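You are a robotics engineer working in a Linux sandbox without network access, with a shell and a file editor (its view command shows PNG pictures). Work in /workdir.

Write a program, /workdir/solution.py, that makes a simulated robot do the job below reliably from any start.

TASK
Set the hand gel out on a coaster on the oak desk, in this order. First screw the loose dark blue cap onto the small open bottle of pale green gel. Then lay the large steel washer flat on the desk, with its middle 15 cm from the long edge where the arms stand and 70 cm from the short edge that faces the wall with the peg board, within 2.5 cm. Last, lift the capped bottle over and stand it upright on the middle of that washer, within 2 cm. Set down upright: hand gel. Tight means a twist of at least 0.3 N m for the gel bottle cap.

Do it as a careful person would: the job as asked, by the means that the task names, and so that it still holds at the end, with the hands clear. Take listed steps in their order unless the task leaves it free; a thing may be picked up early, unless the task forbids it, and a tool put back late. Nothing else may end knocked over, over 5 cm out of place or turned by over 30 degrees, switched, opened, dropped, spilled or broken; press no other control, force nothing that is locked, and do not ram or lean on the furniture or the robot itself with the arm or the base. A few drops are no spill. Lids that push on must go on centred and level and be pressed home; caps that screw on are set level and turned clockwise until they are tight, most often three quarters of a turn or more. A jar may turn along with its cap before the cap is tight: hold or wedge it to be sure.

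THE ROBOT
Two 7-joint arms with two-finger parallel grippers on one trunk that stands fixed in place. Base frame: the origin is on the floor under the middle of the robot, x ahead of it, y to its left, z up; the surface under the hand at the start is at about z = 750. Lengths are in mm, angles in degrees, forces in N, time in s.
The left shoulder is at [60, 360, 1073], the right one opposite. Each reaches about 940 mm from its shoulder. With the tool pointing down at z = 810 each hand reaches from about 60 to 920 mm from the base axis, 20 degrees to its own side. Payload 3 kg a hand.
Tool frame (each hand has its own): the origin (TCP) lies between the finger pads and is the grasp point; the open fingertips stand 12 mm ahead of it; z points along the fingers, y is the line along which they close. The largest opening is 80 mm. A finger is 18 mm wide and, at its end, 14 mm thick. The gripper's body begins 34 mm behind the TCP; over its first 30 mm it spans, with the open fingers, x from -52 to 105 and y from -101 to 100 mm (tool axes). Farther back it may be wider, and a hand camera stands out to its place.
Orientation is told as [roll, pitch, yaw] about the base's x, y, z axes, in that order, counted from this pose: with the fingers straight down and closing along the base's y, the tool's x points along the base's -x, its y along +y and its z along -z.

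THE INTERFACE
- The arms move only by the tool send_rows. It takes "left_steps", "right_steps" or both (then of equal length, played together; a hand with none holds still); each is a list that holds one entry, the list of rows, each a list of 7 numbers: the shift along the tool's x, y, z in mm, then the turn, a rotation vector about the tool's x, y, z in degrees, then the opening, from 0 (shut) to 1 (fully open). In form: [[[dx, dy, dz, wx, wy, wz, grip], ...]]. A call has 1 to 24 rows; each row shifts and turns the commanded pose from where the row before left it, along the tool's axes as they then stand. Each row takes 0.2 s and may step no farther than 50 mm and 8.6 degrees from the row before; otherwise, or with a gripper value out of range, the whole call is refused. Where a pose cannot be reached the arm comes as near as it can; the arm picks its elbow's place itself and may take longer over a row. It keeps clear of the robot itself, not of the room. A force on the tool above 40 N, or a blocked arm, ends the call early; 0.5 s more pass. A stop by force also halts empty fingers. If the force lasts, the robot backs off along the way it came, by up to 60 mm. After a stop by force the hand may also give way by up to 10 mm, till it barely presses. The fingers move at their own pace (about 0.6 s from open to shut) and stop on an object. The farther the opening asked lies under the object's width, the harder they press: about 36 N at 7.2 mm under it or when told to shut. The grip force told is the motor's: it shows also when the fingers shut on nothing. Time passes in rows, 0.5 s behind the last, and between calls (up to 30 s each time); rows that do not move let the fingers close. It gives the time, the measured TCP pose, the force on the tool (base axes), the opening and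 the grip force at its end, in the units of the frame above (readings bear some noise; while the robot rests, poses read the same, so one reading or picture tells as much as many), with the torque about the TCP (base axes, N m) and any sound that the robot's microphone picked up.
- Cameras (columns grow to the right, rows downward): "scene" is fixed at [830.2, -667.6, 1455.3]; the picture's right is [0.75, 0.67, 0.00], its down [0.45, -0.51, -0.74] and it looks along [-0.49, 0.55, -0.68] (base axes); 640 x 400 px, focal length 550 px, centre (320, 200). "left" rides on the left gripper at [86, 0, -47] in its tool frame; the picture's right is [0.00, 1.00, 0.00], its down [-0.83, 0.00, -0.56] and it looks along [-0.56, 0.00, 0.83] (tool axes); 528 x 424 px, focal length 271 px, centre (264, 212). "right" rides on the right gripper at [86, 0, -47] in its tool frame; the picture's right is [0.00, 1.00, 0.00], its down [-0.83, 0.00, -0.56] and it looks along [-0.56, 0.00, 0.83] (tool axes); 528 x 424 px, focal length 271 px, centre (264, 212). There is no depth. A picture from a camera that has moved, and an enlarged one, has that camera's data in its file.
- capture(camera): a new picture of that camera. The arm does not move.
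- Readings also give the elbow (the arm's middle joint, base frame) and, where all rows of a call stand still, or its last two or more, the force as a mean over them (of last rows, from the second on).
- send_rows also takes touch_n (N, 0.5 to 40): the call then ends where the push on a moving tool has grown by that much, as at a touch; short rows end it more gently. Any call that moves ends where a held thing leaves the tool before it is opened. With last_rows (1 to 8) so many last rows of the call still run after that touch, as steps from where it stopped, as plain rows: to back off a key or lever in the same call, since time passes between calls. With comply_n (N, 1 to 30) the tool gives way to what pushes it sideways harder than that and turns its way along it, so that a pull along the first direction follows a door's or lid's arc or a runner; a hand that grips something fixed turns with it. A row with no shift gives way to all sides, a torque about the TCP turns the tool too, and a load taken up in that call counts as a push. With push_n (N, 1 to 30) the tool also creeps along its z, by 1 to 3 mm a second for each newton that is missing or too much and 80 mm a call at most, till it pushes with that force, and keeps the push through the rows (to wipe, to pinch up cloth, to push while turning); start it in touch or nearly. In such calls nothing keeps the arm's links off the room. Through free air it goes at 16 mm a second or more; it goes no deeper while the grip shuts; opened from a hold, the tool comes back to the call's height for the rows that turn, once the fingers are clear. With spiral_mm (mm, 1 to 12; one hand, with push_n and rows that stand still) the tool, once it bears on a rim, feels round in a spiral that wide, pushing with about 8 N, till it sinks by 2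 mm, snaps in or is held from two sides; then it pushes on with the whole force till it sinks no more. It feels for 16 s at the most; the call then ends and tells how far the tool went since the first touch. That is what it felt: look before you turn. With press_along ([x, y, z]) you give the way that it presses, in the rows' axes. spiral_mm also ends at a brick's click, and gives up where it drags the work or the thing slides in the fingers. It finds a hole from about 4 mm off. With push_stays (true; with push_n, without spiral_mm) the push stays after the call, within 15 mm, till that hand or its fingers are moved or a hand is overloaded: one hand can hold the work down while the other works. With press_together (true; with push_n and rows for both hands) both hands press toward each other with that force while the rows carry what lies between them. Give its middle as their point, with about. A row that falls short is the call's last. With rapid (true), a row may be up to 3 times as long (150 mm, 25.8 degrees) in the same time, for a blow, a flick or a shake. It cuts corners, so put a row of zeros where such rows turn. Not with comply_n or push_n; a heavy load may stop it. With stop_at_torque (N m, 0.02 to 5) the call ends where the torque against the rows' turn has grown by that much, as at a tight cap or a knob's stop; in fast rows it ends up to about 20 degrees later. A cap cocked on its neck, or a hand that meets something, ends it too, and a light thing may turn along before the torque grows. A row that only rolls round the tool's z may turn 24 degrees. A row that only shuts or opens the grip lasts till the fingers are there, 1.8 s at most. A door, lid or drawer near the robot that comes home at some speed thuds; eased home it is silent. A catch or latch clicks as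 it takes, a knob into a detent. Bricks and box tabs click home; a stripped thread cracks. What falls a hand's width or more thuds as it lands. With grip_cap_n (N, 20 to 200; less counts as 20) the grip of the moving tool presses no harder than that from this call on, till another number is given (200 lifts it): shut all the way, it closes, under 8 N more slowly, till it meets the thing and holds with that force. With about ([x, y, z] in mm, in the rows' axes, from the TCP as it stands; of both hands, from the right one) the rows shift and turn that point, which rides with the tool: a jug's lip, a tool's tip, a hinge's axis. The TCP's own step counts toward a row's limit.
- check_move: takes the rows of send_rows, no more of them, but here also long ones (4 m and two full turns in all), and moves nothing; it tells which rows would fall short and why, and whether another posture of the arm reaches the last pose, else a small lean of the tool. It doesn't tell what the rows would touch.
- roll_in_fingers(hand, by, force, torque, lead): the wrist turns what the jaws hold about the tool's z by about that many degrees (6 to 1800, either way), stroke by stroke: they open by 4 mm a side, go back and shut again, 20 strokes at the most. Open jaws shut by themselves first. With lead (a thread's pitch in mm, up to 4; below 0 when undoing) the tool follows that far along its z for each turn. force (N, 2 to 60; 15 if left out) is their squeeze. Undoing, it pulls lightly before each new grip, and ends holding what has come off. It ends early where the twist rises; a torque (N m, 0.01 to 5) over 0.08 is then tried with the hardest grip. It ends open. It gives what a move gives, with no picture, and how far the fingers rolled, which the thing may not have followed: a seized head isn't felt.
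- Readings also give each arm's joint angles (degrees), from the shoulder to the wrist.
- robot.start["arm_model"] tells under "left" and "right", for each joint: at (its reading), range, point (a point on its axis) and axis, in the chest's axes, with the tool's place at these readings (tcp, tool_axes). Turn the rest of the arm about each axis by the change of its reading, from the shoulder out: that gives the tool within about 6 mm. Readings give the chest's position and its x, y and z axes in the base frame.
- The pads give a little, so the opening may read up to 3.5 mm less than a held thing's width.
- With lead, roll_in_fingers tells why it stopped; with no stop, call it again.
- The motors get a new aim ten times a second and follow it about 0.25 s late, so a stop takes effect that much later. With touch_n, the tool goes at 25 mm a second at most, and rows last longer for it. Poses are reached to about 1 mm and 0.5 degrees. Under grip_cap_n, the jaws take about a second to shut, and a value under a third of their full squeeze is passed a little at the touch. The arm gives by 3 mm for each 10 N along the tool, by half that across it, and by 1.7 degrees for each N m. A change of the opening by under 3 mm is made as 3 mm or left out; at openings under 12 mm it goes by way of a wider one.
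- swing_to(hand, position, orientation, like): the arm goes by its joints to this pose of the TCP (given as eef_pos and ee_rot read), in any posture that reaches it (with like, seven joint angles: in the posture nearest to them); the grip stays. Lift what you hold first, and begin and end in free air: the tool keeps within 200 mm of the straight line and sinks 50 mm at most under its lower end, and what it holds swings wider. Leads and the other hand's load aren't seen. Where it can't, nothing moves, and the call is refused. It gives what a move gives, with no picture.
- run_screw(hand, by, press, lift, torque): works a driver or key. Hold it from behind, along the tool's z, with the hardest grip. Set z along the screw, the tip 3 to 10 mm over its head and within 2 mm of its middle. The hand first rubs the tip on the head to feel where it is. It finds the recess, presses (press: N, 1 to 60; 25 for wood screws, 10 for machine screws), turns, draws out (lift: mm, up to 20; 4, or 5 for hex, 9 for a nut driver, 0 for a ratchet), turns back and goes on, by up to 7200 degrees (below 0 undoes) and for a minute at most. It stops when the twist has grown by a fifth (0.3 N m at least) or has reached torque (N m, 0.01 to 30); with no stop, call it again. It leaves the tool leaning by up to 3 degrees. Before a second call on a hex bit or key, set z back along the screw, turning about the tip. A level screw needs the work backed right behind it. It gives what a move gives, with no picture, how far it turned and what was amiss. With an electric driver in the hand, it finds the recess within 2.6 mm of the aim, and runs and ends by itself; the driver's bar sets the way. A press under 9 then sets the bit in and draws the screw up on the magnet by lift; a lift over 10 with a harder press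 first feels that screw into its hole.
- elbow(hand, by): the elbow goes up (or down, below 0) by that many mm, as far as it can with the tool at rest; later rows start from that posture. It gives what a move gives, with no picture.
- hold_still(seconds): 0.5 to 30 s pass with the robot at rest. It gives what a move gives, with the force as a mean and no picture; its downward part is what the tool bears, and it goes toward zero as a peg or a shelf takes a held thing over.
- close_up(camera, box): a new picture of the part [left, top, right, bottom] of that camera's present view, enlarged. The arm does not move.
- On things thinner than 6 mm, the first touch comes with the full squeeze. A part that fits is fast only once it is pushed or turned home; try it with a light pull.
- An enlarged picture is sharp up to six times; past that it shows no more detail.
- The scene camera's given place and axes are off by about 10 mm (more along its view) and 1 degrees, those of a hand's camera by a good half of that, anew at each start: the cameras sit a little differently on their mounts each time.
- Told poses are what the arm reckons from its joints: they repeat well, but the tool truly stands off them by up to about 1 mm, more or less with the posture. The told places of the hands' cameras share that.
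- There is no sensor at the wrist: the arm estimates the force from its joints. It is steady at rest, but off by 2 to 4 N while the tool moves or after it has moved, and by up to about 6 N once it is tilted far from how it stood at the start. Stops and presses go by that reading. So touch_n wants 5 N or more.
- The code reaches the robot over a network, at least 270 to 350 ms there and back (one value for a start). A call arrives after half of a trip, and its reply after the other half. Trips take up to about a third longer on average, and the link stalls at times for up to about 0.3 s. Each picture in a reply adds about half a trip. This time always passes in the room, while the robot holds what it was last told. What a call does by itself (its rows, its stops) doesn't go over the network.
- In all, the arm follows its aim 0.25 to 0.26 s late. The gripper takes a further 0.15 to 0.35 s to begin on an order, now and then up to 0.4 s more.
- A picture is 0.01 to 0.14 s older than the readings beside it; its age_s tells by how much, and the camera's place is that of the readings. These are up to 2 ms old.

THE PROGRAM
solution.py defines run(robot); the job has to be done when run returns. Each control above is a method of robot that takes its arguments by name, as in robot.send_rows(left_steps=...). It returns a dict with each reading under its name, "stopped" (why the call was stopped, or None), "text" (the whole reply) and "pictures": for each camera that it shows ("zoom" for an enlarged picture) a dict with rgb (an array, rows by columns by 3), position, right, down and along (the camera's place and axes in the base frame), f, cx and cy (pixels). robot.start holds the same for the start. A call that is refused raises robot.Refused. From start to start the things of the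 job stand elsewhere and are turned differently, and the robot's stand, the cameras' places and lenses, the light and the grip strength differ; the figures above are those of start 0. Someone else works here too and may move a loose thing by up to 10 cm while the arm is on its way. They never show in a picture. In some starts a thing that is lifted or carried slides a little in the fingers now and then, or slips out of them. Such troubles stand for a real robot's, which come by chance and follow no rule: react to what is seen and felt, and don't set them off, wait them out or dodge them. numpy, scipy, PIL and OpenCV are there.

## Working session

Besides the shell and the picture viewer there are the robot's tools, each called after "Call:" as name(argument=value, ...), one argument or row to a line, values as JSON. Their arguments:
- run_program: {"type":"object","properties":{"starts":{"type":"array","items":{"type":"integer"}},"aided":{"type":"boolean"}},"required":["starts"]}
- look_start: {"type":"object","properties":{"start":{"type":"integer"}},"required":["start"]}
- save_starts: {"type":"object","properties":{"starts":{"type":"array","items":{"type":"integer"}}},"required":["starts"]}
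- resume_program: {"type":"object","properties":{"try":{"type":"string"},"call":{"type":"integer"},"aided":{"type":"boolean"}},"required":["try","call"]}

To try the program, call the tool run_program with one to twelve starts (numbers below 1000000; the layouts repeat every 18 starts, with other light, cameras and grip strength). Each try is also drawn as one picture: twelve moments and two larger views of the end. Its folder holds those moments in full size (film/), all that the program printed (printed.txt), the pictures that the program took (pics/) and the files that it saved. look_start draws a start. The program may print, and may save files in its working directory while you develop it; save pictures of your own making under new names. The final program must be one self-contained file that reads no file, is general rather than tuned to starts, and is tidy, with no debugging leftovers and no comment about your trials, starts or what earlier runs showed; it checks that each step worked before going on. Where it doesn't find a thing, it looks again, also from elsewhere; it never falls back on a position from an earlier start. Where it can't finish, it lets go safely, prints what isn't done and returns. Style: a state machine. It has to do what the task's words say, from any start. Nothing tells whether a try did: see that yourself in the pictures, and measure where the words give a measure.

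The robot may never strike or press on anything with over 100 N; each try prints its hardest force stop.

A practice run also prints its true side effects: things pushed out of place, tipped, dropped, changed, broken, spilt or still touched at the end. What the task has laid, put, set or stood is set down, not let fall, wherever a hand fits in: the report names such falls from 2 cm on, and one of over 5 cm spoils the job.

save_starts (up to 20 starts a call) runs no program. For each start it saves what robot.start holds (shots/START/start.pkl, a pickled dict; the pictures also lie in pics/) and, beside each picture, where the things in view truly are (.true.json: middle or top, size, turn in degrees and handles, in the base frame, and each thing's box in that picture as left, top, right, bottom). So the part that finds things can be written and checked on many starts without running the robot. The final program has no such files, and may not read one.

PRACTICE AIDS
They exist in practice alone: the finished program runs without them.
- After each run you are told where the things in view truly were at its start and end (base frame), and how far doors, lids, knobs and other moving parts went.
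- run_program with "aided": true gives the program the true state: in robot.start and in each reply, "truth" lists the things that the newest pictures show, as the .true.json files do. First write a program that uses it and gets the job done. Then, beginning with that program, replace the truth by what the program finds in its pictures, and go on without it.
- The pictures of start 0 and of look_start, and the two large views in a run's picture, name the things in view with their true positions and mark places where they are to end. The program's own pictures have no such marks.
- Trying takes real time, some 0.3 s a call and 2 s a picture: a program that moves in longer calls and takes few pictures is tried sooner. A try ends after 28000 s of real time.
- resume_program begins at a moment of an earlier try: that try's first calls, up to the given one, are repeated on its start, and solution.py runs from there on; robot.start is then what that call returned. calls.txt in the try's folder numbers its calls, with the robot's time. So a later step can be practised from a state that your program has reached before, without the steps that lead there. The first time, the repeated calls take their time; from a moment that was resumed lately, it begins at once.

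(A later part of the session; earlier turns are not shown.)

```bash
        tints = [np.nan_to_num(view.sample(view.blue + 2 * view.green, disc(cap.centre + side * 55 * cap.axis, 9)))
                 for side in (1, -1)]
        lead = np.median(tints[0]) - np.median(tints[1])
        return int(np.sign(lead)) if abs(lead) > 0.08 else 0

    def mouth_side(self, hand, cap):
        """On which side along its axis a lying cap is open: 1 or -1."""
        pose = hand.first_in_reach([hand.viewpoint(cap.centre, yaw, 240, 47)]
                                   for yaw in hand.yaws(bearing(cap.axis), 180))[0]
        hand.travel(pose)
        view = hand.look_closely(cap.centre, 35)
        facing = np.sign(cap.axis @ (view.position - cap.centre))
        return facing if shows_mouth(view, cap.centre, cap.axis) else -facing

    def set_upright(self):
        """Take a fallen cap, with its bottle if it is on it, and tip it a quarter turn toward standing."""
        cap, with_bottle = self.cap, self.started
        hand = self.hands_by_distance(cap.xy)[0] if with_bottle else self.right
        others = [(self.places[name], room) for name, room in (("washer", 130), ("bottle", 0 if with_bottle else 190))
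                  if name in self.places]
        spot = self.free_spot(np.array([540.0, 0.0 if hand is self.left else -300.0]), keep_off(*others), room=90)
        if cap.lying:
            side = self.body_side(cap) if with_bottle else self.mouth_side(self.use(hand), cap)
            yaws = hand.yaws(bearing(side * cap.axis), 360)
        else:
            yaws = hand.yaws(hand.yaw, 45)
        grip = at(cap.xy, max(cap.centre[2] + 3, DESK_Z + 15))
        reach = CAP_SEATED + CAP_HEIGHT / 2
        if with_bottle:
            swing = [(12 - a, DESK_Z + 12 + reach * heading(a)[1] + 19 * heading(a)[0]) for a in range(0, 91, 15)]
            bearing_z = DESK_Z + reach
        else:
            swing, bearing_z = [(12, CLEAR_Z), (-58, CLEAR_Z), (-58, DESK_Z + 35)], DESK_Z + 20
        away = [yaw for yaw in (0, -45, 45, -90, 90)
                if with_bottle or heading(yaw) @ (self.places["bottle"] - spot) < 60]
        for yaw, last_yaw in ((a, b) for a in yaws for b in away):
            way = [Pose(grip, yaw, 12), Pose(at(grip, swing[0][1]), yaw, 12)]
            way += [Pose(at(spot, z), last_yaw, lean) for lean, z in swing]
            if hand.reaches(way + [way[-1].raised_to(bearing_z - 8)]):
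                self.take_cap(self.use(hand), way[0])
                hand.move(*way[1:], step=CARRY_STEP, turn=5)
                break
        else:
            # The wrist cannot take it the right way round: first turn it where it is easier to get at.
            bearing_z = grip[2]
            way = hand.first_in_reach([Pose(grip, yaw), Pose(at(grip, swing[0][1]), yaw),
                                       Pose(at(spot, swing[0][1]), yaw + turn), Pose(at(spot, grip[2] + 12), yaw + turn)]
                                      for yaw in hand.yaws(bearing(cap.axis), 180) for turn in (90, -90))
            self.take_cap(self.use(hand), way[0])
            hand.move(*way[1:], step=CARRY_STEP, turn=5)
        self.places["cap"] = spot
        hand.touch_down(bearing_z, 10)
        hand.release()
        hand.move(hand.pose.backed(45), step=15)
        return State.TAKE_STOCK

    # ------------------------------------------------------------ running

    def let_go(self):
        """Set down whatever a hand still holds, and draw both hands clear."""
        for hand in (self.right, self.left):
            try:
                if hand.held_width and abs(hand.lean) < 30:
                    hand.feel_toward(hand.pose.raised_to(DESK_Z + FINGERTIP), 2.0, 5)
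            except Setback:
                pass
            try:
                if hand.position[2] < CLEAR_Z or hand.held_width:
                    hand.release(30)
                    hand.move(hand.pose.backed(45), step=10)
            except Setback:
                pass
        for hand in (self.right, self.left):
            try:
                hand.rest()
            except Setback:
                pass

    def run(self):
        state, visits, setbacks = State.SURVEY, Counter(), 0
        while state is not State.DONE and setbacks < MOST_SETBACKS and visits[state] < MOST_VISITS:
            visits[state] += 1
            try:
                state = getattr(self, state.name.lower())()
            except (Setback, self.robot.Refused) as setback:
                print(f"Setback in {state.name}: {setback}.")
                setbacks += 1
                self.let_go()
                state = State.TAKE_STOCK
        self.let_go()
        if state is State.DONE:
            print("The job is done.")
            return
        steps = ((self.tight, "screwing the cap tight"), (self.washer_laid, "laying the washer in its place"),
                 (False, "standing the bottle on the washer"))
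        print("Not done: " + "; ".join(step for done, step in steps if not done) + ".")


def run(robot):
    Job(robot).run()
E
sed -i '/outward - 90 + wrap(180 - outward/d' src/d_job.py
cat > src/z_dev.py <<'E'


# ---- dev wrapper
def run(robot):
    import pickle, time
    T = {}; n = [0]; log = []
    class P:
        Refused = robot.Refused; start = robot.start
        def __getattr__(s, k):
            def f(**a):
                o = getattr(robot, k)(**a); n[0] += 1
                for x in o.get('truth') or []: T[x['name']] = x
                if o.get('stopped'): print('   stop', n[0], o['stopped'][:110])
                if 'heard' in o['text']: print('   heard', n[0], [l for l in o['text'].split('\n') if 'heard' in l])
                return o
            return f
    for x in robot.start.get('truth') or []: T[x['name']] = x
    job = Job(P())
    def tr():
        return ' '.join(f"{k[0]}{np.round(T[k]['centre']).astype(int).tolist()}y{T[k]['yaw']:.0f}t{T[k]['tilt']}" for k in ('hand gel bottle', 'gel bottle cap', 'large steel washer') if k in T)
    for st in State:
        nm = st.name.lower()
        if hasattr(job, nm):
            def w(f=getattr(job, nm), nm=nm):
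                try: return f()
                finally: print(f"{nm} call {n[0]} t{job.left.readings['time_s']:.0f}", {k[0]: np.round(v, 1).tolist() for k, v in job.places.items()}, f"y{job.bottle_yaw:.0f}", '|', tr())
            setattr(job, nm, w)
    job.run()
    print('mounts', job.right.mount.round(1), job.left.mount.round(1), 'goal', None if job.goal is None else job.goal.round(1), 'true', np.array(T['oak desk top']['top'][:2]) + [15, 50] if T else None)
    pickle.dump(None if job.clutter is None else job.clutter.data, open('clutter.pkl', 'wb'))
E
cat > build.sh <<'E'
#!/bin/bash
cd /workdir; cat src/a_head.py src/b_vision.py src/c_hand.py src/d_job.py > solution.py
[ "$1" = dev ] && cat src/z_dev.py >> solution.py
python3 -c "import ast;ast.parse(open('solution.py').read())" && wc -l solution.py
E
chmod +x build.sh; ./build.sh dev
cd tmp; cat > v6.py <<'E'
from v import *
D=load('runs/016*'); M=mounts(D); ims=[]
for st,(m,c,e,sg,S,C) in M.items():
    out=[]
    for s in D:
        if s['start']!=st: continue
        v=View(s['pic'],m); T=s['truth']
        if s['tag'] in('captopz','capz'):
            P=np.array(T[CA]['centre'])+[0,0,3]; o=cap_outline(v,P); r=least_squares(lambda p:v.misfit(o,cylinder(at(p,P[2]),11.5,26)),P[:2]); out.append(f"{s['tag']}{(r.x-P[:2]).round(1)} {np.abs(r.fun).mean():.2f} {cap_shows(v,P)}")
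        if s['tag']=='sidez': out.append(str(cap_shows(View(s['pic'],np.zeros(6)),np.array(T[CA]['centre'])+[0,0,3])))
    print(st,m.round(1),(c-C[:2]).round(1),e.round(2),*out)
S=load('runs/021*'); m=M[6][0]
for k in range(0,16,4):
    C,a=S[k]['cap']; V=[View(s['pic'],m) for s in S[k:k+4]]; O=[cap_outline(v,C) for v in V]
    print(S[k]['tag'],[( (c-C).round(1).tolist(),round(e,2)) for j in (1,2,3) for c,ax,e in [fit_cap([(V[0],O[0]),(V[j],O[j])],C+[3,3,20])]],shows_mouth(V[0],C,a),[bool(cap_shows(v,C)) for v in V])
E
python3 v6.py
```

```text
1376 solution.py
6 [-0.  -6.1 -1.4  0.2 -1.3 -0.1] [ 0.5 -0.7] [0.32 0.36 0.24 0.45] capz[0.8 0.3] 0.31 True captopz[0.5 0.9] 0.17 True True
7 [ 0.5  1.6 -1.1  0.  -0.4 -0.7] [ 0.7 -0.1] [0.46 0.42 0.27 0.5 ] capz[ 0.6 -0.3] 0.31 True captopz[-0.2  1.2] 0.21 True True
8 [ 0.8  1.2 -0.4 -0.2 -1.2 -0. ] [ 0.4 -0.4] [0.32 0.37 0.25 0.46] capz[ 0.3 -0.3] 0.42 True captopz[-0.1  0.4] 0.15 True True
9 [ 1.6 -2.6 -6.4  0.2 -0.3 -0.6] [0.5 0.1] [0.28 0.37 0.26 0.46] capz[0.4 0.3] 0.17 True captopz[-0.3  0.6] 0.23 True True
10 [ -1.4  -1.8 -11.6   0.3   0.1  -0.1] [-0.1  0.2] [0.35 0.31 0.27 0.45] capz[-0.1  0.2] 0.44 True captopz[ 0.5 -0.7] 0.16 True True
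11 [-8.5 -1.4  8.2 -0.4 -0.2 -0.5] [ 0.5 -0.3] [0.3  0.4  0.27 0.48] capz[ 0.2 -0. ] 0.18 True captopz[-0.7  0.1] 0.31 True True
12 [ 2.9 -3.2 -4.8  0.8  0.   0.2] [ 0.1 -0.4] [0.22 0.28 0.24 0.46] capz[ 0.2 -0.7] 0.17 True
13 [ 4.1  0.5  0.7  0.4 -0.8  0.6] [ 0.7 -0.1] [0.5  0.44 0.29 0.52] capz[0.1 0.1] 0.48 True captopz[0.4 0.8] 0.18 True True
lying [([0.9, 0.6, -1.1], 0.36), ([0.4, 1.1, -1.3], 0.37), ([0.7, 0.6, -0.2], 0.28)] False [True, True, True, True]
upside [([0.7, -0.1, -0.5], 0.27), ([0.1, 0.9, -1.3], 0.22), ([0.1, 0.8, -0.7], 0.32)] True [True, True, True, True]
lying [([0.4, -0.3, -0.2], 0.34), ([0.9, 0.2, -1.8], 0.23), ([0.3, -0.1, -0.3], 0.28)] False [True, True, False, True]
upright [([0.9, 0.6, -0.8], 0.33), ([0.4, 1.1, -1.0], 0.18), ([0.4, 0.8, -0.7], 0.4)] False [True, True, True, True]
```

```bash
cd /workdir && cat build.sh && wc -l src/*.py && cat src/a_head.py && cat src/c_hand.py
```

```text
#!/bin/bash
cd /workdir; cat src/a_head.py src/b_vision.py src/c_hand.py src/d_job.py > solution.py
[ "$1" = dev ] && cat src/z_dev.py >> solution.py
python3 -c "import ast;ast.parse(open('solution.py').read())" && wc -l solution.py
   58 src/a_head.py
  321 src/b_vision.py
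  242 src/c_hand.py
  725 src/d_job.py
   30 src/z_dev.py
 1376 total
"""Screw the cap onto the hand gel, lay the washer out as a coaster and stand the bottle on it.

Lengths are in mm and angles in degrees, in the robot's base frame unless said otherwise.
"""
import math
from collections import Counter
from enum import Enum, auto
from typing import NamedTuple

import cv2
import numpy as np
from scipy.ndimage import gaussian_filter, map_coordinates
from scipy.optimize import least_squares, minimize
from scipy.spatial import cKDTree
from scipy.spatial.transform import Rotation

# The desk and the things on it. The wall with the peg board is on the robot's left.
DESK_Z = 750.0
CAP_RADIUS, CAP_HEIGHT = 11.5, 26.0
BOTTLE_LONG, BOTTLE_SHORT, BOTTLE_HEIGHT = 38.0, 25.0, 89.0
GEL_HEIGHT, SHOULDER_HEIGHT = 55.0, 64.0
CAP_STARTED, CAP_SEATED = 80.0, 77.0    # from the bottle's foot to the cap's lower rim
THREAD_PITCH = 3.0
WASHER_RADIUS, HOLE_RADIUS, WASHER_HEIGHT = 33.5, 15.5, 4.0

# The job.
FROM_NEAR_EDGE, FROM_PEG_BOARD_EDGE = 150.0, 700.0
WASHER_TOLERANCE, BOTTLE_TOLERANCE = 12.0, 18.0     # inside the task's 25 and 20 mm
TWIST_ENOUGH, TWIST_AIM = 0.4, 0.52                 # N m, above the task's 0.3
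# The washer's hole is wider than the bottle is thick, so the bottle stands firm only this far
# to one side of it, across its short axis.
FOOT_OFFSET = 11.0

UP = np.array([0.0, 0.0, 1.0])


class Setback(Exception):
    """A step did not work out; the hands let go and the job takes stock anew."""


def norm(v):
    return float(np.linalg.norm(v))


def heading(yaw):
    return np.array([math.cos(math.radians(yaw)), math.sin(math.radians(yaw))])


def bearing(v):
    return math.degrees(math.atan2(v[1], v[0]))


def wrap(angle, period=360.0):
    return (angle + period / 2) % period - period / 2


def at(xy, z):
    return np.array([xy[0], xy[1], z], float)


# ---------------------------------------------------------------- hands

TOOL_DOWN = np.diag([-1.0, 1.0, -1.0])
FULL_OPENING = 80.0
LIGHT_GRIP, HARD_GRIP = 20, 200
CLEAR_Z = DESK_Z + 135          # a TCP this high passes over the capped bottle
OVERHEAD_Z = DESK_Z + 250       # a camera's height for a look straight down
SHOULDERS = {"left": (60.0, 360.0), "right": (60.0, -360.0)}
YAW_RANGES = {"left": (-235.0, 80.0), "right": (-100.0, 215.0)}
RESTS = {"left": (400.0, 560.0, 1100.0), "right": (420.0, -520.0, 1100.0)}


class Pose(NamedTuple):
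    """A TCP pose. The hand's camera looks toward yaw; a lean above 0 swings the fingers that way too."""

    position: np.ndarray
    yaw: float
    lean: float = 0.0

    @property
    def axes(self):
        return Rotation.from_euler("yz", [-self.lean, self.yaw], degrees=True).as_matrix() @ TOOL_DOWN

    def backed(self, distance):
        return self._replace(position=self.position - distance * self.axes[:, 2])

    def raised_to(self, z):
        return self._replace(position=at(self.position, z))


def under_hand(tcp, yaw, points, margin):
    """Which points lie under an upright gripper or its camera, or within a margin of them."""
    d = np.asarray(points) - tcp
    ahead, aside = d @ heading(yaw), np.abs(d @ heading(yaw + 90))
    body = (ahead > -35 - margin) & (ahead < 52 + margin) & (aside < 101 + margin)
    return body | ((ahead > -105 - margin) & (ahead < 0) & (aside < 40 + margin))


class Hand:
    """One arm with its gripper and camera."""

    def __init__(self, robot, readings, side):
        self.robot, self.readings, self.side = robot, readings, side
        self.shoulder = np.array(SHOULDERS[side])
        self.yaw, self.lean = 0.0, 0.0
        self.opening = min(self.width, FULL_OPENING)
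        self.held_width = None
        self.mount = np.zeros(6)
        self._follow()
        picture = robot.start["pictures"][side]
        self.camera_position = self.axes.T @ (np.array(picture["position"]) - self.position)
        self.camera_axes = self.axes.T @ picture_axes(picture)
        self.lens = picture["f"], (picture["cx"], picture["cy"])
        self.picture_size = np.array(picture["rgb"].shape[1::-1])

    def read(self, name):
        return self.readings[f"{self.side}_{name}"]

    @property
    def position(self):
        return np.array(self.read("eef_pos"), float)

    @property
    def axes(self):
        return Rotation.from_euler("xyz", self.read("ee_rot"), degrees=True).as_matrix() @ TOOL_DOWN

    @property
    def pose(self):
        return Pose(self.position, self.yaw, self.lean)

    @property
    def width(self):
        return self.read("grip_width")

    def _follow(self):
        """Keep yaw counting on past a half turn, as the wrist does."""
        _, across, ahead = self.axes.T
        self.yaw += wrap(bearing(across) - 90 - self.yaw)
        self.lean = math.degrees(math.atan2(ahead[:2] @ heading(self.yaw), -ahead[2]))

    def _rows(self, poses, step, turn):
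        rows, last, axes = [], self.pose, self.axes
        for pose in poses:
            shift = pose.position - last.position
            swing = np.array([pose.yaw - last.yaw, pose.lean - last.lean])
            n = max(1, math.ceil(norm(shift) / step), math.ceil(norm(swing) / turn))
            for i in range(1, n + 1):
                after = Pose(None, *(np.array([last.yaw, last.lean]) + swing * i / n)).axes
                rows.append([*(axes.T @ shift / n), *Rotation.from_matrix(axes.T @ after).as_rotvec(degrees=True)])
                axes = after
            last = pose
        return rows

    def _steps(self, rows):
        return {f"{self.side}_steps": [[[*map(float, row), self.opening / FULL_OPENING] for row in rows]]}

    def send(self, rows, **options):
        """Play rows of shifts and turns. Tells whether a touch that was asked for ended them."""
        while rows:
            turned = np.cumsum([norm(row[3:]) for row in rows[:24]])
            n = int((turned < 170).sum())
            reply = self.robot.send_rows(**self._steps(rows[:n]), **options)
            self.readings.update(reply)
            self._follow()
            stop = reply["stopped"] or ""
            if self.held_width and ("left the tool" in stop or abs(self.width - self.held_width) > 4):
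                self.held_width = None
                raise Setback(f"what the {self.side} hand held has slipped")
            if stop and "touch_n" not in options:
                raise Setback(f"the {self.side} arm was stopped: {stop}")
            if stop:
                return True
            rows = rows[n:]
        return False

    def reaches(self, poses):
        try:
            return "every row is in reach" in self.robot.check_move(**self._steps(self._rows(poses, 400, 60)))["text"]
        except self.robot.Refused:
            return False

    def first_in_reach(self, ways):
        """The first of several lists of poses that the arm can follow from here."""
        for way in ways:
            if self.reaches(way):
                return way
        raise Setback(f"the {self.side} arm cannot reach there")

    def yaws(self, yaw, period):
        """The yaws equal to this one, but for whole periods, that the wrist allows; the nearest first."""
        low, high = YAW_RANGES[self.side]
        return sorted(np.arange(low + (yaw - low) % period, high, period), key=lambda y: abs(y - self.yaw))

    def move(self, *poses, step=45.0, turn=7.5, within=3.0):
        """Go through poses in straight lines and end within a distance of the last."""
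        self.send(self._rows(poses, step, turn))
        for _ in range(2):
            if norm(self.position - poses[-1].position) < within:
                return
            self.send(self._rows(poses[-1:], min(step, 10.0), turn))
        if norm(self.position - poses[-1].position) > 3.0:
            raise Setback(f"the {self.side} arm fell short")

    def travel(self, pose, **how):
        """Go to a pose by way of a height that clears everything."""
        way = [self.pose.raised_to(CLEAR_Z)] if self.position[2] < CLEAR_Z - 3 else []
        if pose.position[2] < CLEAR_Z:
            way.append(pose.raised_to(CLEAR_Z))
        self.move(*way, pose, **how)

    def feel_toward(self, pose, step, force):
        """Go toward a pose; tells whether something was met. A touch counts once it is felt twice."""
        felt_at = None
        while self.send(self._rows([pose], step, 7.5), touch_n=force):
            if felt_at is not None and norm(self.position - felt_at) < 1.0:
                return True
            felt_at, step = self.position, min(step, 1.5)
        return False

    def reach_in(self, pose):
        """Go the last stretch to a grasp, where nothing should be met."""
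        if self.feel_toward(pose, 5.0, 8):
            raise Setback(f"the {self.side} hand met something on its way in")
        self.move(pose, within=0.4)

    def touch_down(self, z, slack):
        """Lower the hand till it or its load bears, which should be within slack of the TCP height z."""
        if not self.feel_toward(self.pose.raised_to(z - slack), 1.5, 5):
            raise Setback(f"the {self.side} hand found nothing under it")

    def nudge(self, depth):
        self.send([[0, 0, depth / 2, 0, 0, 0]] * 2 + [[0] * 6])

    def screw(self, angle, advance=0.0, step=12.0):
        """Turn clockwise about the vertical, sinking along the tool's axis by advance."""
        n = math.ceil(abs(angle) / step)
        axis = UP if abs(self.lean) < 2 else self.axes.T @ -UP
        self.send([[0, 0, advance / n, *(axis * angle / n)]] * n)

    def pause(self, rows=4):
        self.send([[0] * 6] * rows)

    def open(self, opening):
        self.held_width, self.opening = None, min(opening, FULL_OPENING)
        self.pause(1)

    def grasp(self, width, force):
        self.opening = 0.0
        self.send([[0] * 6], grip_cap_n=force)
        if not width - 3.5 < self.width < width + 2.5:
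            raise Setback(f"the {self.side} hand shut to {self.width:.0f} mm, not on a thing of {width:.0f} mm")
        self.held_width = self.width

    def release(self, gap=18.0):
        """Open in stages, so that the thing settles between the fingers and gets no kick."""
        width = self.width
        for more in (4.0, 8.0, gap):
            self.open(width + more)

    def rest(self):
        """Back away from whatever is near and go to the resting place."""
        rest = Pose(np.array(RESTS[self.side]), 0.0)
        if norm(self.position - rest.position) < 10:
            return
        if self.position[2] < CLEAR_Z and abs(self.lean) > 30:
            self.move(self.pose.backed(70), step=20)
        if self.position[2] < CLEAR_Z + 40:
            self.move(self.pose.raised_to(CLEAR_Z + 40))
        self.opening = FULL_OPENING
        self.move(rest, within=8)

    def viewpoint(self, target, yaw, distance, dip, lean=0.0):
        """The pose in which the camera sees a target from that far, looking down by dip."""
        sight = at(heading(yaw) * math.cos(math.radians(dip)), -math.sin(math.radians(dip)))
        return Pose(target - distance * sight - Pose(None, yaw, lean).axes @ self.camera_position, yaw, lean)

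    def go_above(self, xy):
        """Bring the camera straight over a place."""
        ways = ([self.viewpoint(at(xy, DESK_Z), yaw, OVERHEAD_Z - DESK_Z, 90, -20)] for yaw in self.yaws(0, 45))
        self.travel(self.first_in_reach(ways)[0])

    def look(self):
        return View(self.robot.capture(camera=self.side)["pictures"][self.side], self.mount)

    def look_closely(self, point, half):
        """An enlarged view of what lies within half mm of a point."""
        camera = Camera(self.position + self.axes @ self.camera_position, self.axes @ self.camera_axes,
                        *self.lens, self.mount)
        reach = min(half * camera.scale(point), self.picture_size[1] / 2)
        middle = np.clip(camera.pixel(point), reach, self.picture_size - reach)
        box = [int(v) for v in (*(middle - reach), *(middle + reach))]
        return View(self.robot.close_up(camera=self.side, box=box)["pictures"]["zoom"], self.mount)

    def overhang(self):
        """How far the held cap's lower rim lies ahead of the TCP; it grows when the cap slides."""
        view = self.look_closely(self.position + 12 * self.axes[:, 2], 35)
        overhang = cap_overhang(view, self.position, self.axes)
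        if overhang is None:
            raise Setback("the cap does not show between the fingers")
        return overhang
```

```bash
cd /workdir && cat src/b_vision.py
```

```text
# ---------------------------------------------------------------- pictures

ANGLES = np.linspace(0, 2 * np.pi, 48, endpoint=False)
CIRCLE = np.c_[np.cos(ANGLES), np.sin(ANGLES)]
FINGER_LINE = 0.24              # slope under a hand camera's axis from which the fingers may show
CAP_PURPLE = 0.6
WORK_AREA = ((240.0, -620.0), (980.0, 460.0))


class Camera:
    """A pinhole camera. Its told pose is corrected by mount: a shift and a turn in its own axes."""

    def __init__(self, position, axes, f, centre, mount):
        self.told_position, self.told_axes = np.array(position, float), axes
        self.f, self.centre = f, np.array(centre) - 0.5
        self.remount(mount)

    def remount(self, mount):
        self.position = self.told_position + self.told_axes @ mount[:3]
        self.axes = self.told_axes @ Rotation.from_rotvec(mount[3:], degrees=True).as_matrix()

    def pixel(self, points):
        d = (np.asarray(points, float) - self.position) @ self.axes
        return self.centre + self.f * d[..., :2] / np.maximum(d[..., 2:], 1.0)

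    def point(self, pixel, z):
        """Where the ray through a pixel meets the height z."""
        ray = self.axes @ np.append((np.asarray(pixel) - self.centre) / self.f, 1.0)
        return self.position + ray * (z - self.position[2]) / min(ray[2], -1e-3)

    def scale(self, point):
        """Pixels per mm at a point."""
        return self.f / max((point - self.position) @ self.axes[:, 2], 1.0)


def picture_axes(picture):
    return Rotation.from_matrix(np.array([picture[k] for k in ("right", "down", "along")]).T).as_matrix()


class View(Camera):
    """A hand camera's picture, with its colours told relative to the oak of the desk.

    blue: 0 on oak, about 0.45 on grey. green: 0 on oak and on grey, about 0.3 on the gel.
    purple: about 0.4 on the floor and on grey, 1 or more on the cap. light: log brightness.
    """

    def __init__(self, picture, mount):
        super().__init__(picture["position"], picture_axes(picture), picture["f"], (picture["cx"], picture["cy"]), mount)
        log = np.log(cv2.GaussianBlur(picture["rgb"].astype(np.float32), (0, 0), 1.0) + 4)
        red, blue, light = log[..., 0] - log[..., 1], log[..., 2] - log[..., 1], log[..., 1]
        wood = (red > 0.1) & (red < 0.5) & (blue < -0.22) & (blue > -0.75)
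        if not wood.any():
            wood[:] = True
        self.blue = blue - np.median(blue[wood])
        self.green = np.median(red[wood]) - red - 0.6 * self.blue
        self.purple = self.blue - 1.5 * np.minimum(self.green, 0.15)
        self.light = light - np.median(light[wood])

    def sample(self, image, points, lowest=FINGER_LINE):
        """The image's values at points of the room; nan outside the picture and where the fingers may show."""
        uv = self.pixel(points)
        values = map_coordinates(image, [uv[..., 1], uv[..., 0]], order=1, cval=np.nan)
        return np.where(uv[..., 1] > self.centre[1] + lowest * self.f, np.nan, values)

    def outline(self, mask, near, size):
        """Extent in every direction of the patch of that size (mm) that lies nearest to a point."""
        scale = self.scale(near)
        brush = cv2.getStructuringElement(cv2.MORPH_ELLIPSE, (2 * round(0.6 * scale) + 1,) * 2)
        mask = cv2.morphologyEx(mask.astype(np.uint8), cv2.MORPH_OPEN, brush)
        mask = cv2.morphologyEx(mask, cv2.MORPH_CLOSE, brush, iterations=2)
        patches = [c[:, 0].astype(float) for c in cv2.findContours(mask, cv2.RETR_EXTERNAL, cv2.CHAIN_APPROX_NONE)[0]
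                   if 0.4 * size < math.sqrt(cv2.contourArea(c)) / scale < 1.6 * size]
        if not patches:
            return None
        patch = min(patches, key=lambda c: norm(c.mean(0) - self.pixel(near)))
        return (patch @ CIRCLE.T).max(0) + 0.5

    def misfit(self, outline, points):
        """How far (mm) the outline of a convex body's points lies outside a seen outline."""
        return ((self.pixel(points) @ CIRCLE.T).max(0) - outline) / self.scale(points.mean(0))


def disc(centre, radius, axis=UP):
    a = np.cross(axis, [0.36, 0.48, 0.8] if abs(axis[2]) < 0.7 else [1.0, 0.0, 0.0])
    a /= norm(a)
    return centre + radius * CIRCLE @ np.array([a, np.cross(axis, a)])


def cylinder(centre, radius, height, axis=UP):
    return np.vstack([disc(centre + side * height / 2 * axis, radius, axis) for side in (-1, 1)])


def cap_outline(view, near):
    return view.outline((view.purple > CAP_PURPLE) & (view.green < -0.05), near, 24.0)


def cap_shows(view, centre):
    """Whether the cap fills the picture round that point."""
    ring = disc(centre, 5.0, (centre - view.position) / norm(centre - view.position))
    return np.mean(view.sample(view.purple, ring, math.inf) > CAP_PURPLE) > 0.75


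def calibrate(sightings, guess):
    """The camera's mount error and the cap's place, from outlines of the standing cap."""
    def misfit(p):
        shape = cylinder(at(p[6:8], DESK_Z + CAP_HEIGHT / 2), CAP_RADIUS + p[8], CAP_HEIGHT + 2 * p[8])
        for view, _ in sightings:
            view.remount(p[:6])
        prior = np.r_[p[:3] / 20, p[3:6] / 1.5, p[8] * 10]
        return np.concatenate([view.misfit(outline, shape) for view, outline in sightings] + [prior])

    result = least_squares(misfit, np.r_[np.zeros(6), guess[:2], 0.0], loss="soft_l1", f_scale=0.5, max_nfev=80)
    errors = np.abs(result.fun[:-7]).reshape(len(sightings), -1).mean(1)
    return result.x[:6], result.x[6:8], errors


class Plan:
    """A view laid flat on the plane at height z, indexed by x and y; nan where nothing is seen."""

    def __init__(self, view, low, high, z, step):
        self.low, self.step = np.array(low, float), step
        x, y = np.meshgrid(*(np.arange(a, b, step) for a, b in zip(low, high)), indexing="ij")
        self.xy = np.dstack([x, y])
        points = np.dstack([x, y, np.full(x.shape, z)])
        self.blue, self.green, self.light = (view.sample(image, points) for image in (view.blue, view.green, view.light))
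        self.seen = np.isfinite(self.blue)

    def mean(self, image, inner, outer):
        """Mean over a ring round each cell."""
        n = math.ceil(outer / self.step)
        r = np.hypot(*np.mgrid[-n:n + 1, -n:n + 1]) * self.step
        ring = ((r >= inner) & (r <= outer)).astype(float)
        total, count = (cv2.filter2D(a, -1, ring, borderType=cv2.BORDER_CONSTANT)
                        for a in (np.nan_to_num(image).astype(float), self.seen.astype(float)))
        return np.where(count > 0.7 * ring.sum(), total / np.maximum(count, 1), np.nan)

    def peaks(self, score, least, apart=40.0):
        """The places where a score is highest, best first."""
        score, found = np.nan_to_num(score, nan=-np.inf), []
        while len(found) < 4 and score.max() > least:
            cell = np.unravel_index(score.argmax(), score.shape)
            found.append((self.xy[cell], float(score[cell])))
            score[np.linalg.norm(self.xy - self.xy[cell], axis=2) < apart] = -np.inf
        return found

    def edges(self):
        """Edge directions as complex numbers of twice their angle, near length 1 where they are clear."""
        slopes = [weight * (dx + 1j * dy) for image, weight in ((self.blue, 2), (self.green, 2), (self.light, 1))
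                  for dx, dy in [np.gradient(image)]]
        energy = sum(np.abs(s) ** 2 for s in slopes)
        grain = np.nanmedian(energy) if np.isfinite(energy).any() else 1.0
        return np.nan_to_num(sum(s ** 2 for s in slopes)) / (np.nan_to_num(energy) + 12 * grain + 1e-4)

    def trace(self, curves, yaws):
        """Where closed curves (complex points) best follow the edges: (xy, yaw, quality from 0 to 1)."""
        field = self.edges()
        points = np.concatenate(curves)
        normals = np.concatenate([1j * (np.roll(c, -1) - np.roll(c, 1)) for c in curves])
        normals /= np.abs(normals)
        blurred = gaussian_filter(field, 1.0)
        n = math.ceil(np.abs(points).max() / self.step)
        padded, (rows, columns) = np.pad(blurred, n), field.shape
        best = (-1.0, (0, 0), 0.0)
        for yaw in yaws:
            turn, score = np.exp(1j * math.radians(yaw)), np.zeros(field.shape)
            for point, normal in zip(points * turn / self.step, normals * turn):
                i, j = n + round(point.real), n + round(point.imag)
                score += (padded[i:i + rows, j:j + columns] * np.conj(normal ** 2)).real
            best = max(best, (score.max(), np.unravel_index(score.argmax(), score.shape), yaw))

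        def misfit(p):
            turn = np.exp(1j * math.radians(3 * p[2]))
            cells = complex(p[0], p[1]) + points * turn / self.step
            along = map_coordinates(blurred, [cells.real, cells.imag], order=1)
            return -float((along * np.conj((normals * turn) ** 2)).real.mean())

        guess = np.r_[best[1], best[2] / 3]
        result = minimize(misfit, guess, method="Nelder-Mead",
                          options={"initial_simplex": guess + np.vstack([np.zeros(3), np.eye(3)]), "xatol": 0.05})
        return self.low + result.x[:2] * self.step, 3 * result.x[2], -result.fun


def plan_round(view, near, half, z, step):
    return Plan(view, np.array(near[:2]) - half, np.array(near[:2]) + half, z, step)


def spot_caps(view):
    """Small dark blue things that stand alone."""
    plan = Plan(view, *WORK_AREA, DESK_Z + CAP_HEIGHT * 0.6, 2.0)
    score = plan.mean(plan.blue, 0, 9) - 1.5 * plan.mean(np.abs(plan.blue), 28, 42)
    return plan.peaks(np.where(plan.mean(plan.light, 0, 9) < -0.1, score, 0), 0.33)


def spot_bottles(view):
    """Small pale green things that stand alone."""
    plan = Plan(view, *WORK_AREA, DESK_Z + GEL_HEIGHT * 0.8, 2.0)
    tint = np.clip(plan.green, 0, 0.25) + 0.3 * np.clip(plan.blue, 0, 0.4)
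    score = plan.mean(tint, 0, 13) - 2.2 * plan.mean(tint, 40, 54)
    return plan.peaks(np.where(plan.mean(plan.green, 0, 13) > 0.04, score, 0), 0.05)


def trace_washer(plan):
    """(xy, quality) of the ring in a plan."""
    circle = np.exp(1j * ANGLES)
    xy, _, quality = plan.trace([WASHER_RADIUS * circle, HOLE_RADIUS * circle[::2]], [0.0])
    return xy, quality


def spot_washers(view):
    xy, quality = trace_washer(Plan(view, *WORK_AREA, DESK_Z + WASHER_HEIGHT, 1.5))
    return [(xy, quality)] if quality > 0.4 else []


def oval(long, short):
    return np.sign(CIRCLE) * np.abs(CIRCLE) ** 0.85 @ [long / 2, 1j * short / 2]


def trace_bottle(view, near, foot=DESK_Z):
    """(xy, yaw of the long axis, quality) of the bottle's outline, seen from straight above."""
    plan = plan_round(view, near, 45.0, foot + SHOULDER_HEIGHT, 0.4)
    return plan.trace([oval(BOTTLE_LONG + 1.4, BOTTLE_SHORT + 1.4)], np.arange(0, 180, 10))


def bottle_shift(view, xy, yaw):
    """How far the open bottle seems to stand from a place, seen at a slant; inf if it is not about."""
    plan = plan_round(view, xy, 60.0, DESK_Z + GEL_HEIGHT, 1.0)
    ring = oval(BOTTLE_LONG, BOTTLE_SHORT) * np.exp(1j * math.radians(yaw))
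    ring = xy + np.c_[ring.real, ring.imag]
    body = np.array([[view.point(view.pixel(at(p, DESK_Z + z)), DESK_Z + GEL_HEIGHT)[:2] for p in ring]
                     for z in (6.0, GEL_HEIGHT)]).reshape(-1, 2)
    shape = np.zeros(plan.blue.shape, np.float32)
    cv2.fillConvexPoly(shape, cv2.convexHull(np.round((body - plan.low)[:, ::-1]).astype(np.int32)), 1.0)
    rim = cv2.dilate(shape, np.ones((17, 17))) - shape
    tint = np.nan_to_num(np.clip((plan.green + 0.5 * plan.blue) / 0.15, 0, 1)).astype(np.float32)
    score = cv2.filter2D(tint, -1, shape / shape.sum() - rim / rim.sum(), borderType=cv2.BORDER_CONSTANT)
    cell = np.unravel_index(score.argmax(), score.shape)
    return norm(plan.xy[cell] - xy) if score.max() > 0.3 else math.inf


def cap_overhang(view, tcp, tool):
    """How far the lower rim of the held cap lies ahead of the TCP; None if no cap shows."""
    depths = np.arange(4.0, 36.0, 0.25)
    across = np.radians(np.arange(-30, 31, 5))
    rim = CAP_RADIUS * np.c_[np.cos(across), np.sin(across), np.zeros(len(across))]
    points = tcp + (rim + depths[:, None, None] * UP) @ tool.T
    blue = np.median(np.nan_to_num(view.sample(view.blue, points, lowest=math.inf)), axis=1)
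    fall = np.convolve(np.minimum(blue, 1.0), np.repeat([-1, 1], 8) / 8, "valid")
    return float(depths[fall.argmax() + 8]) if fall.max() > 0.2 else None


def cap_side_shift(view, tcp, tool):
    """How far the cap between the opened fingers lies off their middle."""
    sideways = np.arange(-19.0, 19.1, 0.5)
    points = tcp + np.array([[[0.0, y, z] for y in sideways] for z in (0.0, 3.0, 6.0)]) @ tool.T
    cap = view.sample(view.purple, points, math.inf) > CAP_PURPLE + 0.15
    return abs(float((cap * sideways).sum() / cap.sum())) if cap.mean() > 0.2 else math.inf


def fit_cap(sightings, guess):
    """(centre, axis, mean misfit) of the cap from its outlines in several views; the axis has no sign."""
    def axis(start, p):
        return Rotation.from_rotvec(p[3:6], degrees=True).apply(start)

    def misfit(p, start):
        shape = cylinder(p[:3], CAP_RADIUS, CAP_HEIGHT, axis(start, p))
        return np.concatenate([view.misfit(outline, shape) for view, outline in sightings] + [p[3:6] / 100])

    fits = []
    for start in [UP] + [at(heading(yaw), 0.0) for yaw in range(0, 180, 30)]:
        result = least_squares(misfit, np.r_[guess, 0, 0, 0], args=(start,), loss="soft_l1", f_scale=0.3,
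                               x_scale=[1, 1, 1, 5, 5, 5], max_nfev=30)
        fits.append((result.x[:3], axis(start, result.x), float(np.abs(result.fun).mean())))
    return min(fits, key=lambda f: f[2])


def shows_mouth(view, centre, axis):
    """Whether the end of the cap that faces the camera is its open one, which is dark inside."""
    axis = axis * np.sign(axis @ (view.position - centre))
    inner, rim = (np.nanmedian([view.sample(view.light, disc(centre + CAP_HEIGHT / 2 * axis, r, axis), math.inf)
                                for r in radii]) for radii in ((2.0, 4.0, 6.0), (9.7, 10.2, 10.7)))
    return inner < rim - 0.55


def edge_points(view, outward):
    """Points where the oak gives way to the floor, going in that direction."""
    along, across = np.arange(-240, 240, 4.0), np.arange(-230, 230, 1.0)
    xy = view.position[:2] + across[:, None] * heading(outward) + along[:, None, None] * heading(outward + 90)
    tint = view.sample(view.purple, np.dstack([xy, np.full(xy.shape[:2], DESK_Z)]))
    oak = np.nanpercentile(tint, 10)
    points = []
    for profile, line in zip(*(a.reshape(-1, 6, *a.shape[1:]).mean(1) for a in (tint, xy))):
        sharp, broad = (np.convolve(profile, np.repeat([1, -1], n) / n, "valid")[20 - n:][:len(profile) - 39]
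                        for n in (4, 20))
        inside = np.convolve(profile, np.repeat([0, 1], 20) / 20, "valid")
        step = np.nan_to_num(np.where(inside < oak + 0.28, np.minimum(sharp, broad), 0))
        if step.max() > 0.13:
            points.append(line[step.argmax() + 20] - 0.5 * heading(outward))
    return points


def straight_edge(points, outwards):
    """(outward normal, distance from the origin, number of points on it) of the line through most points."""
    points = np.reshape(points, (-1, 2))
    best = (0.0, heading(outwards[0]), 0.0, 0)
    for normal in map(heading, outwards):
        d = points @ normal
        support = np.exp(-((d[:, None] - d) / 3.0) ** 2).sum(1)
        if len(d) and support.max() > best[0]:
            on_line = np.abs(d - d[support.argmax()]) < 4.0
            best = (support.max(), normal, float(d[on_line].mean()), int(on_line.sum()))
    return best[1:]


def covered_places(views):
    """Points of the work area where no view shows bare oak."""
    plans = [Plan(view, *WORK_AREA, DESK_Z, 5.0) for view in views]
    seen = np.any([plan.seen for plan in plans], axis=0)
    bare = np.any([(np.abs(plan.blue) < 0.22) & (np.abs(plan.green) < 0.13) for plan in plans], axis=0)
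    return plans[0].xy[seen & ~bare]
```

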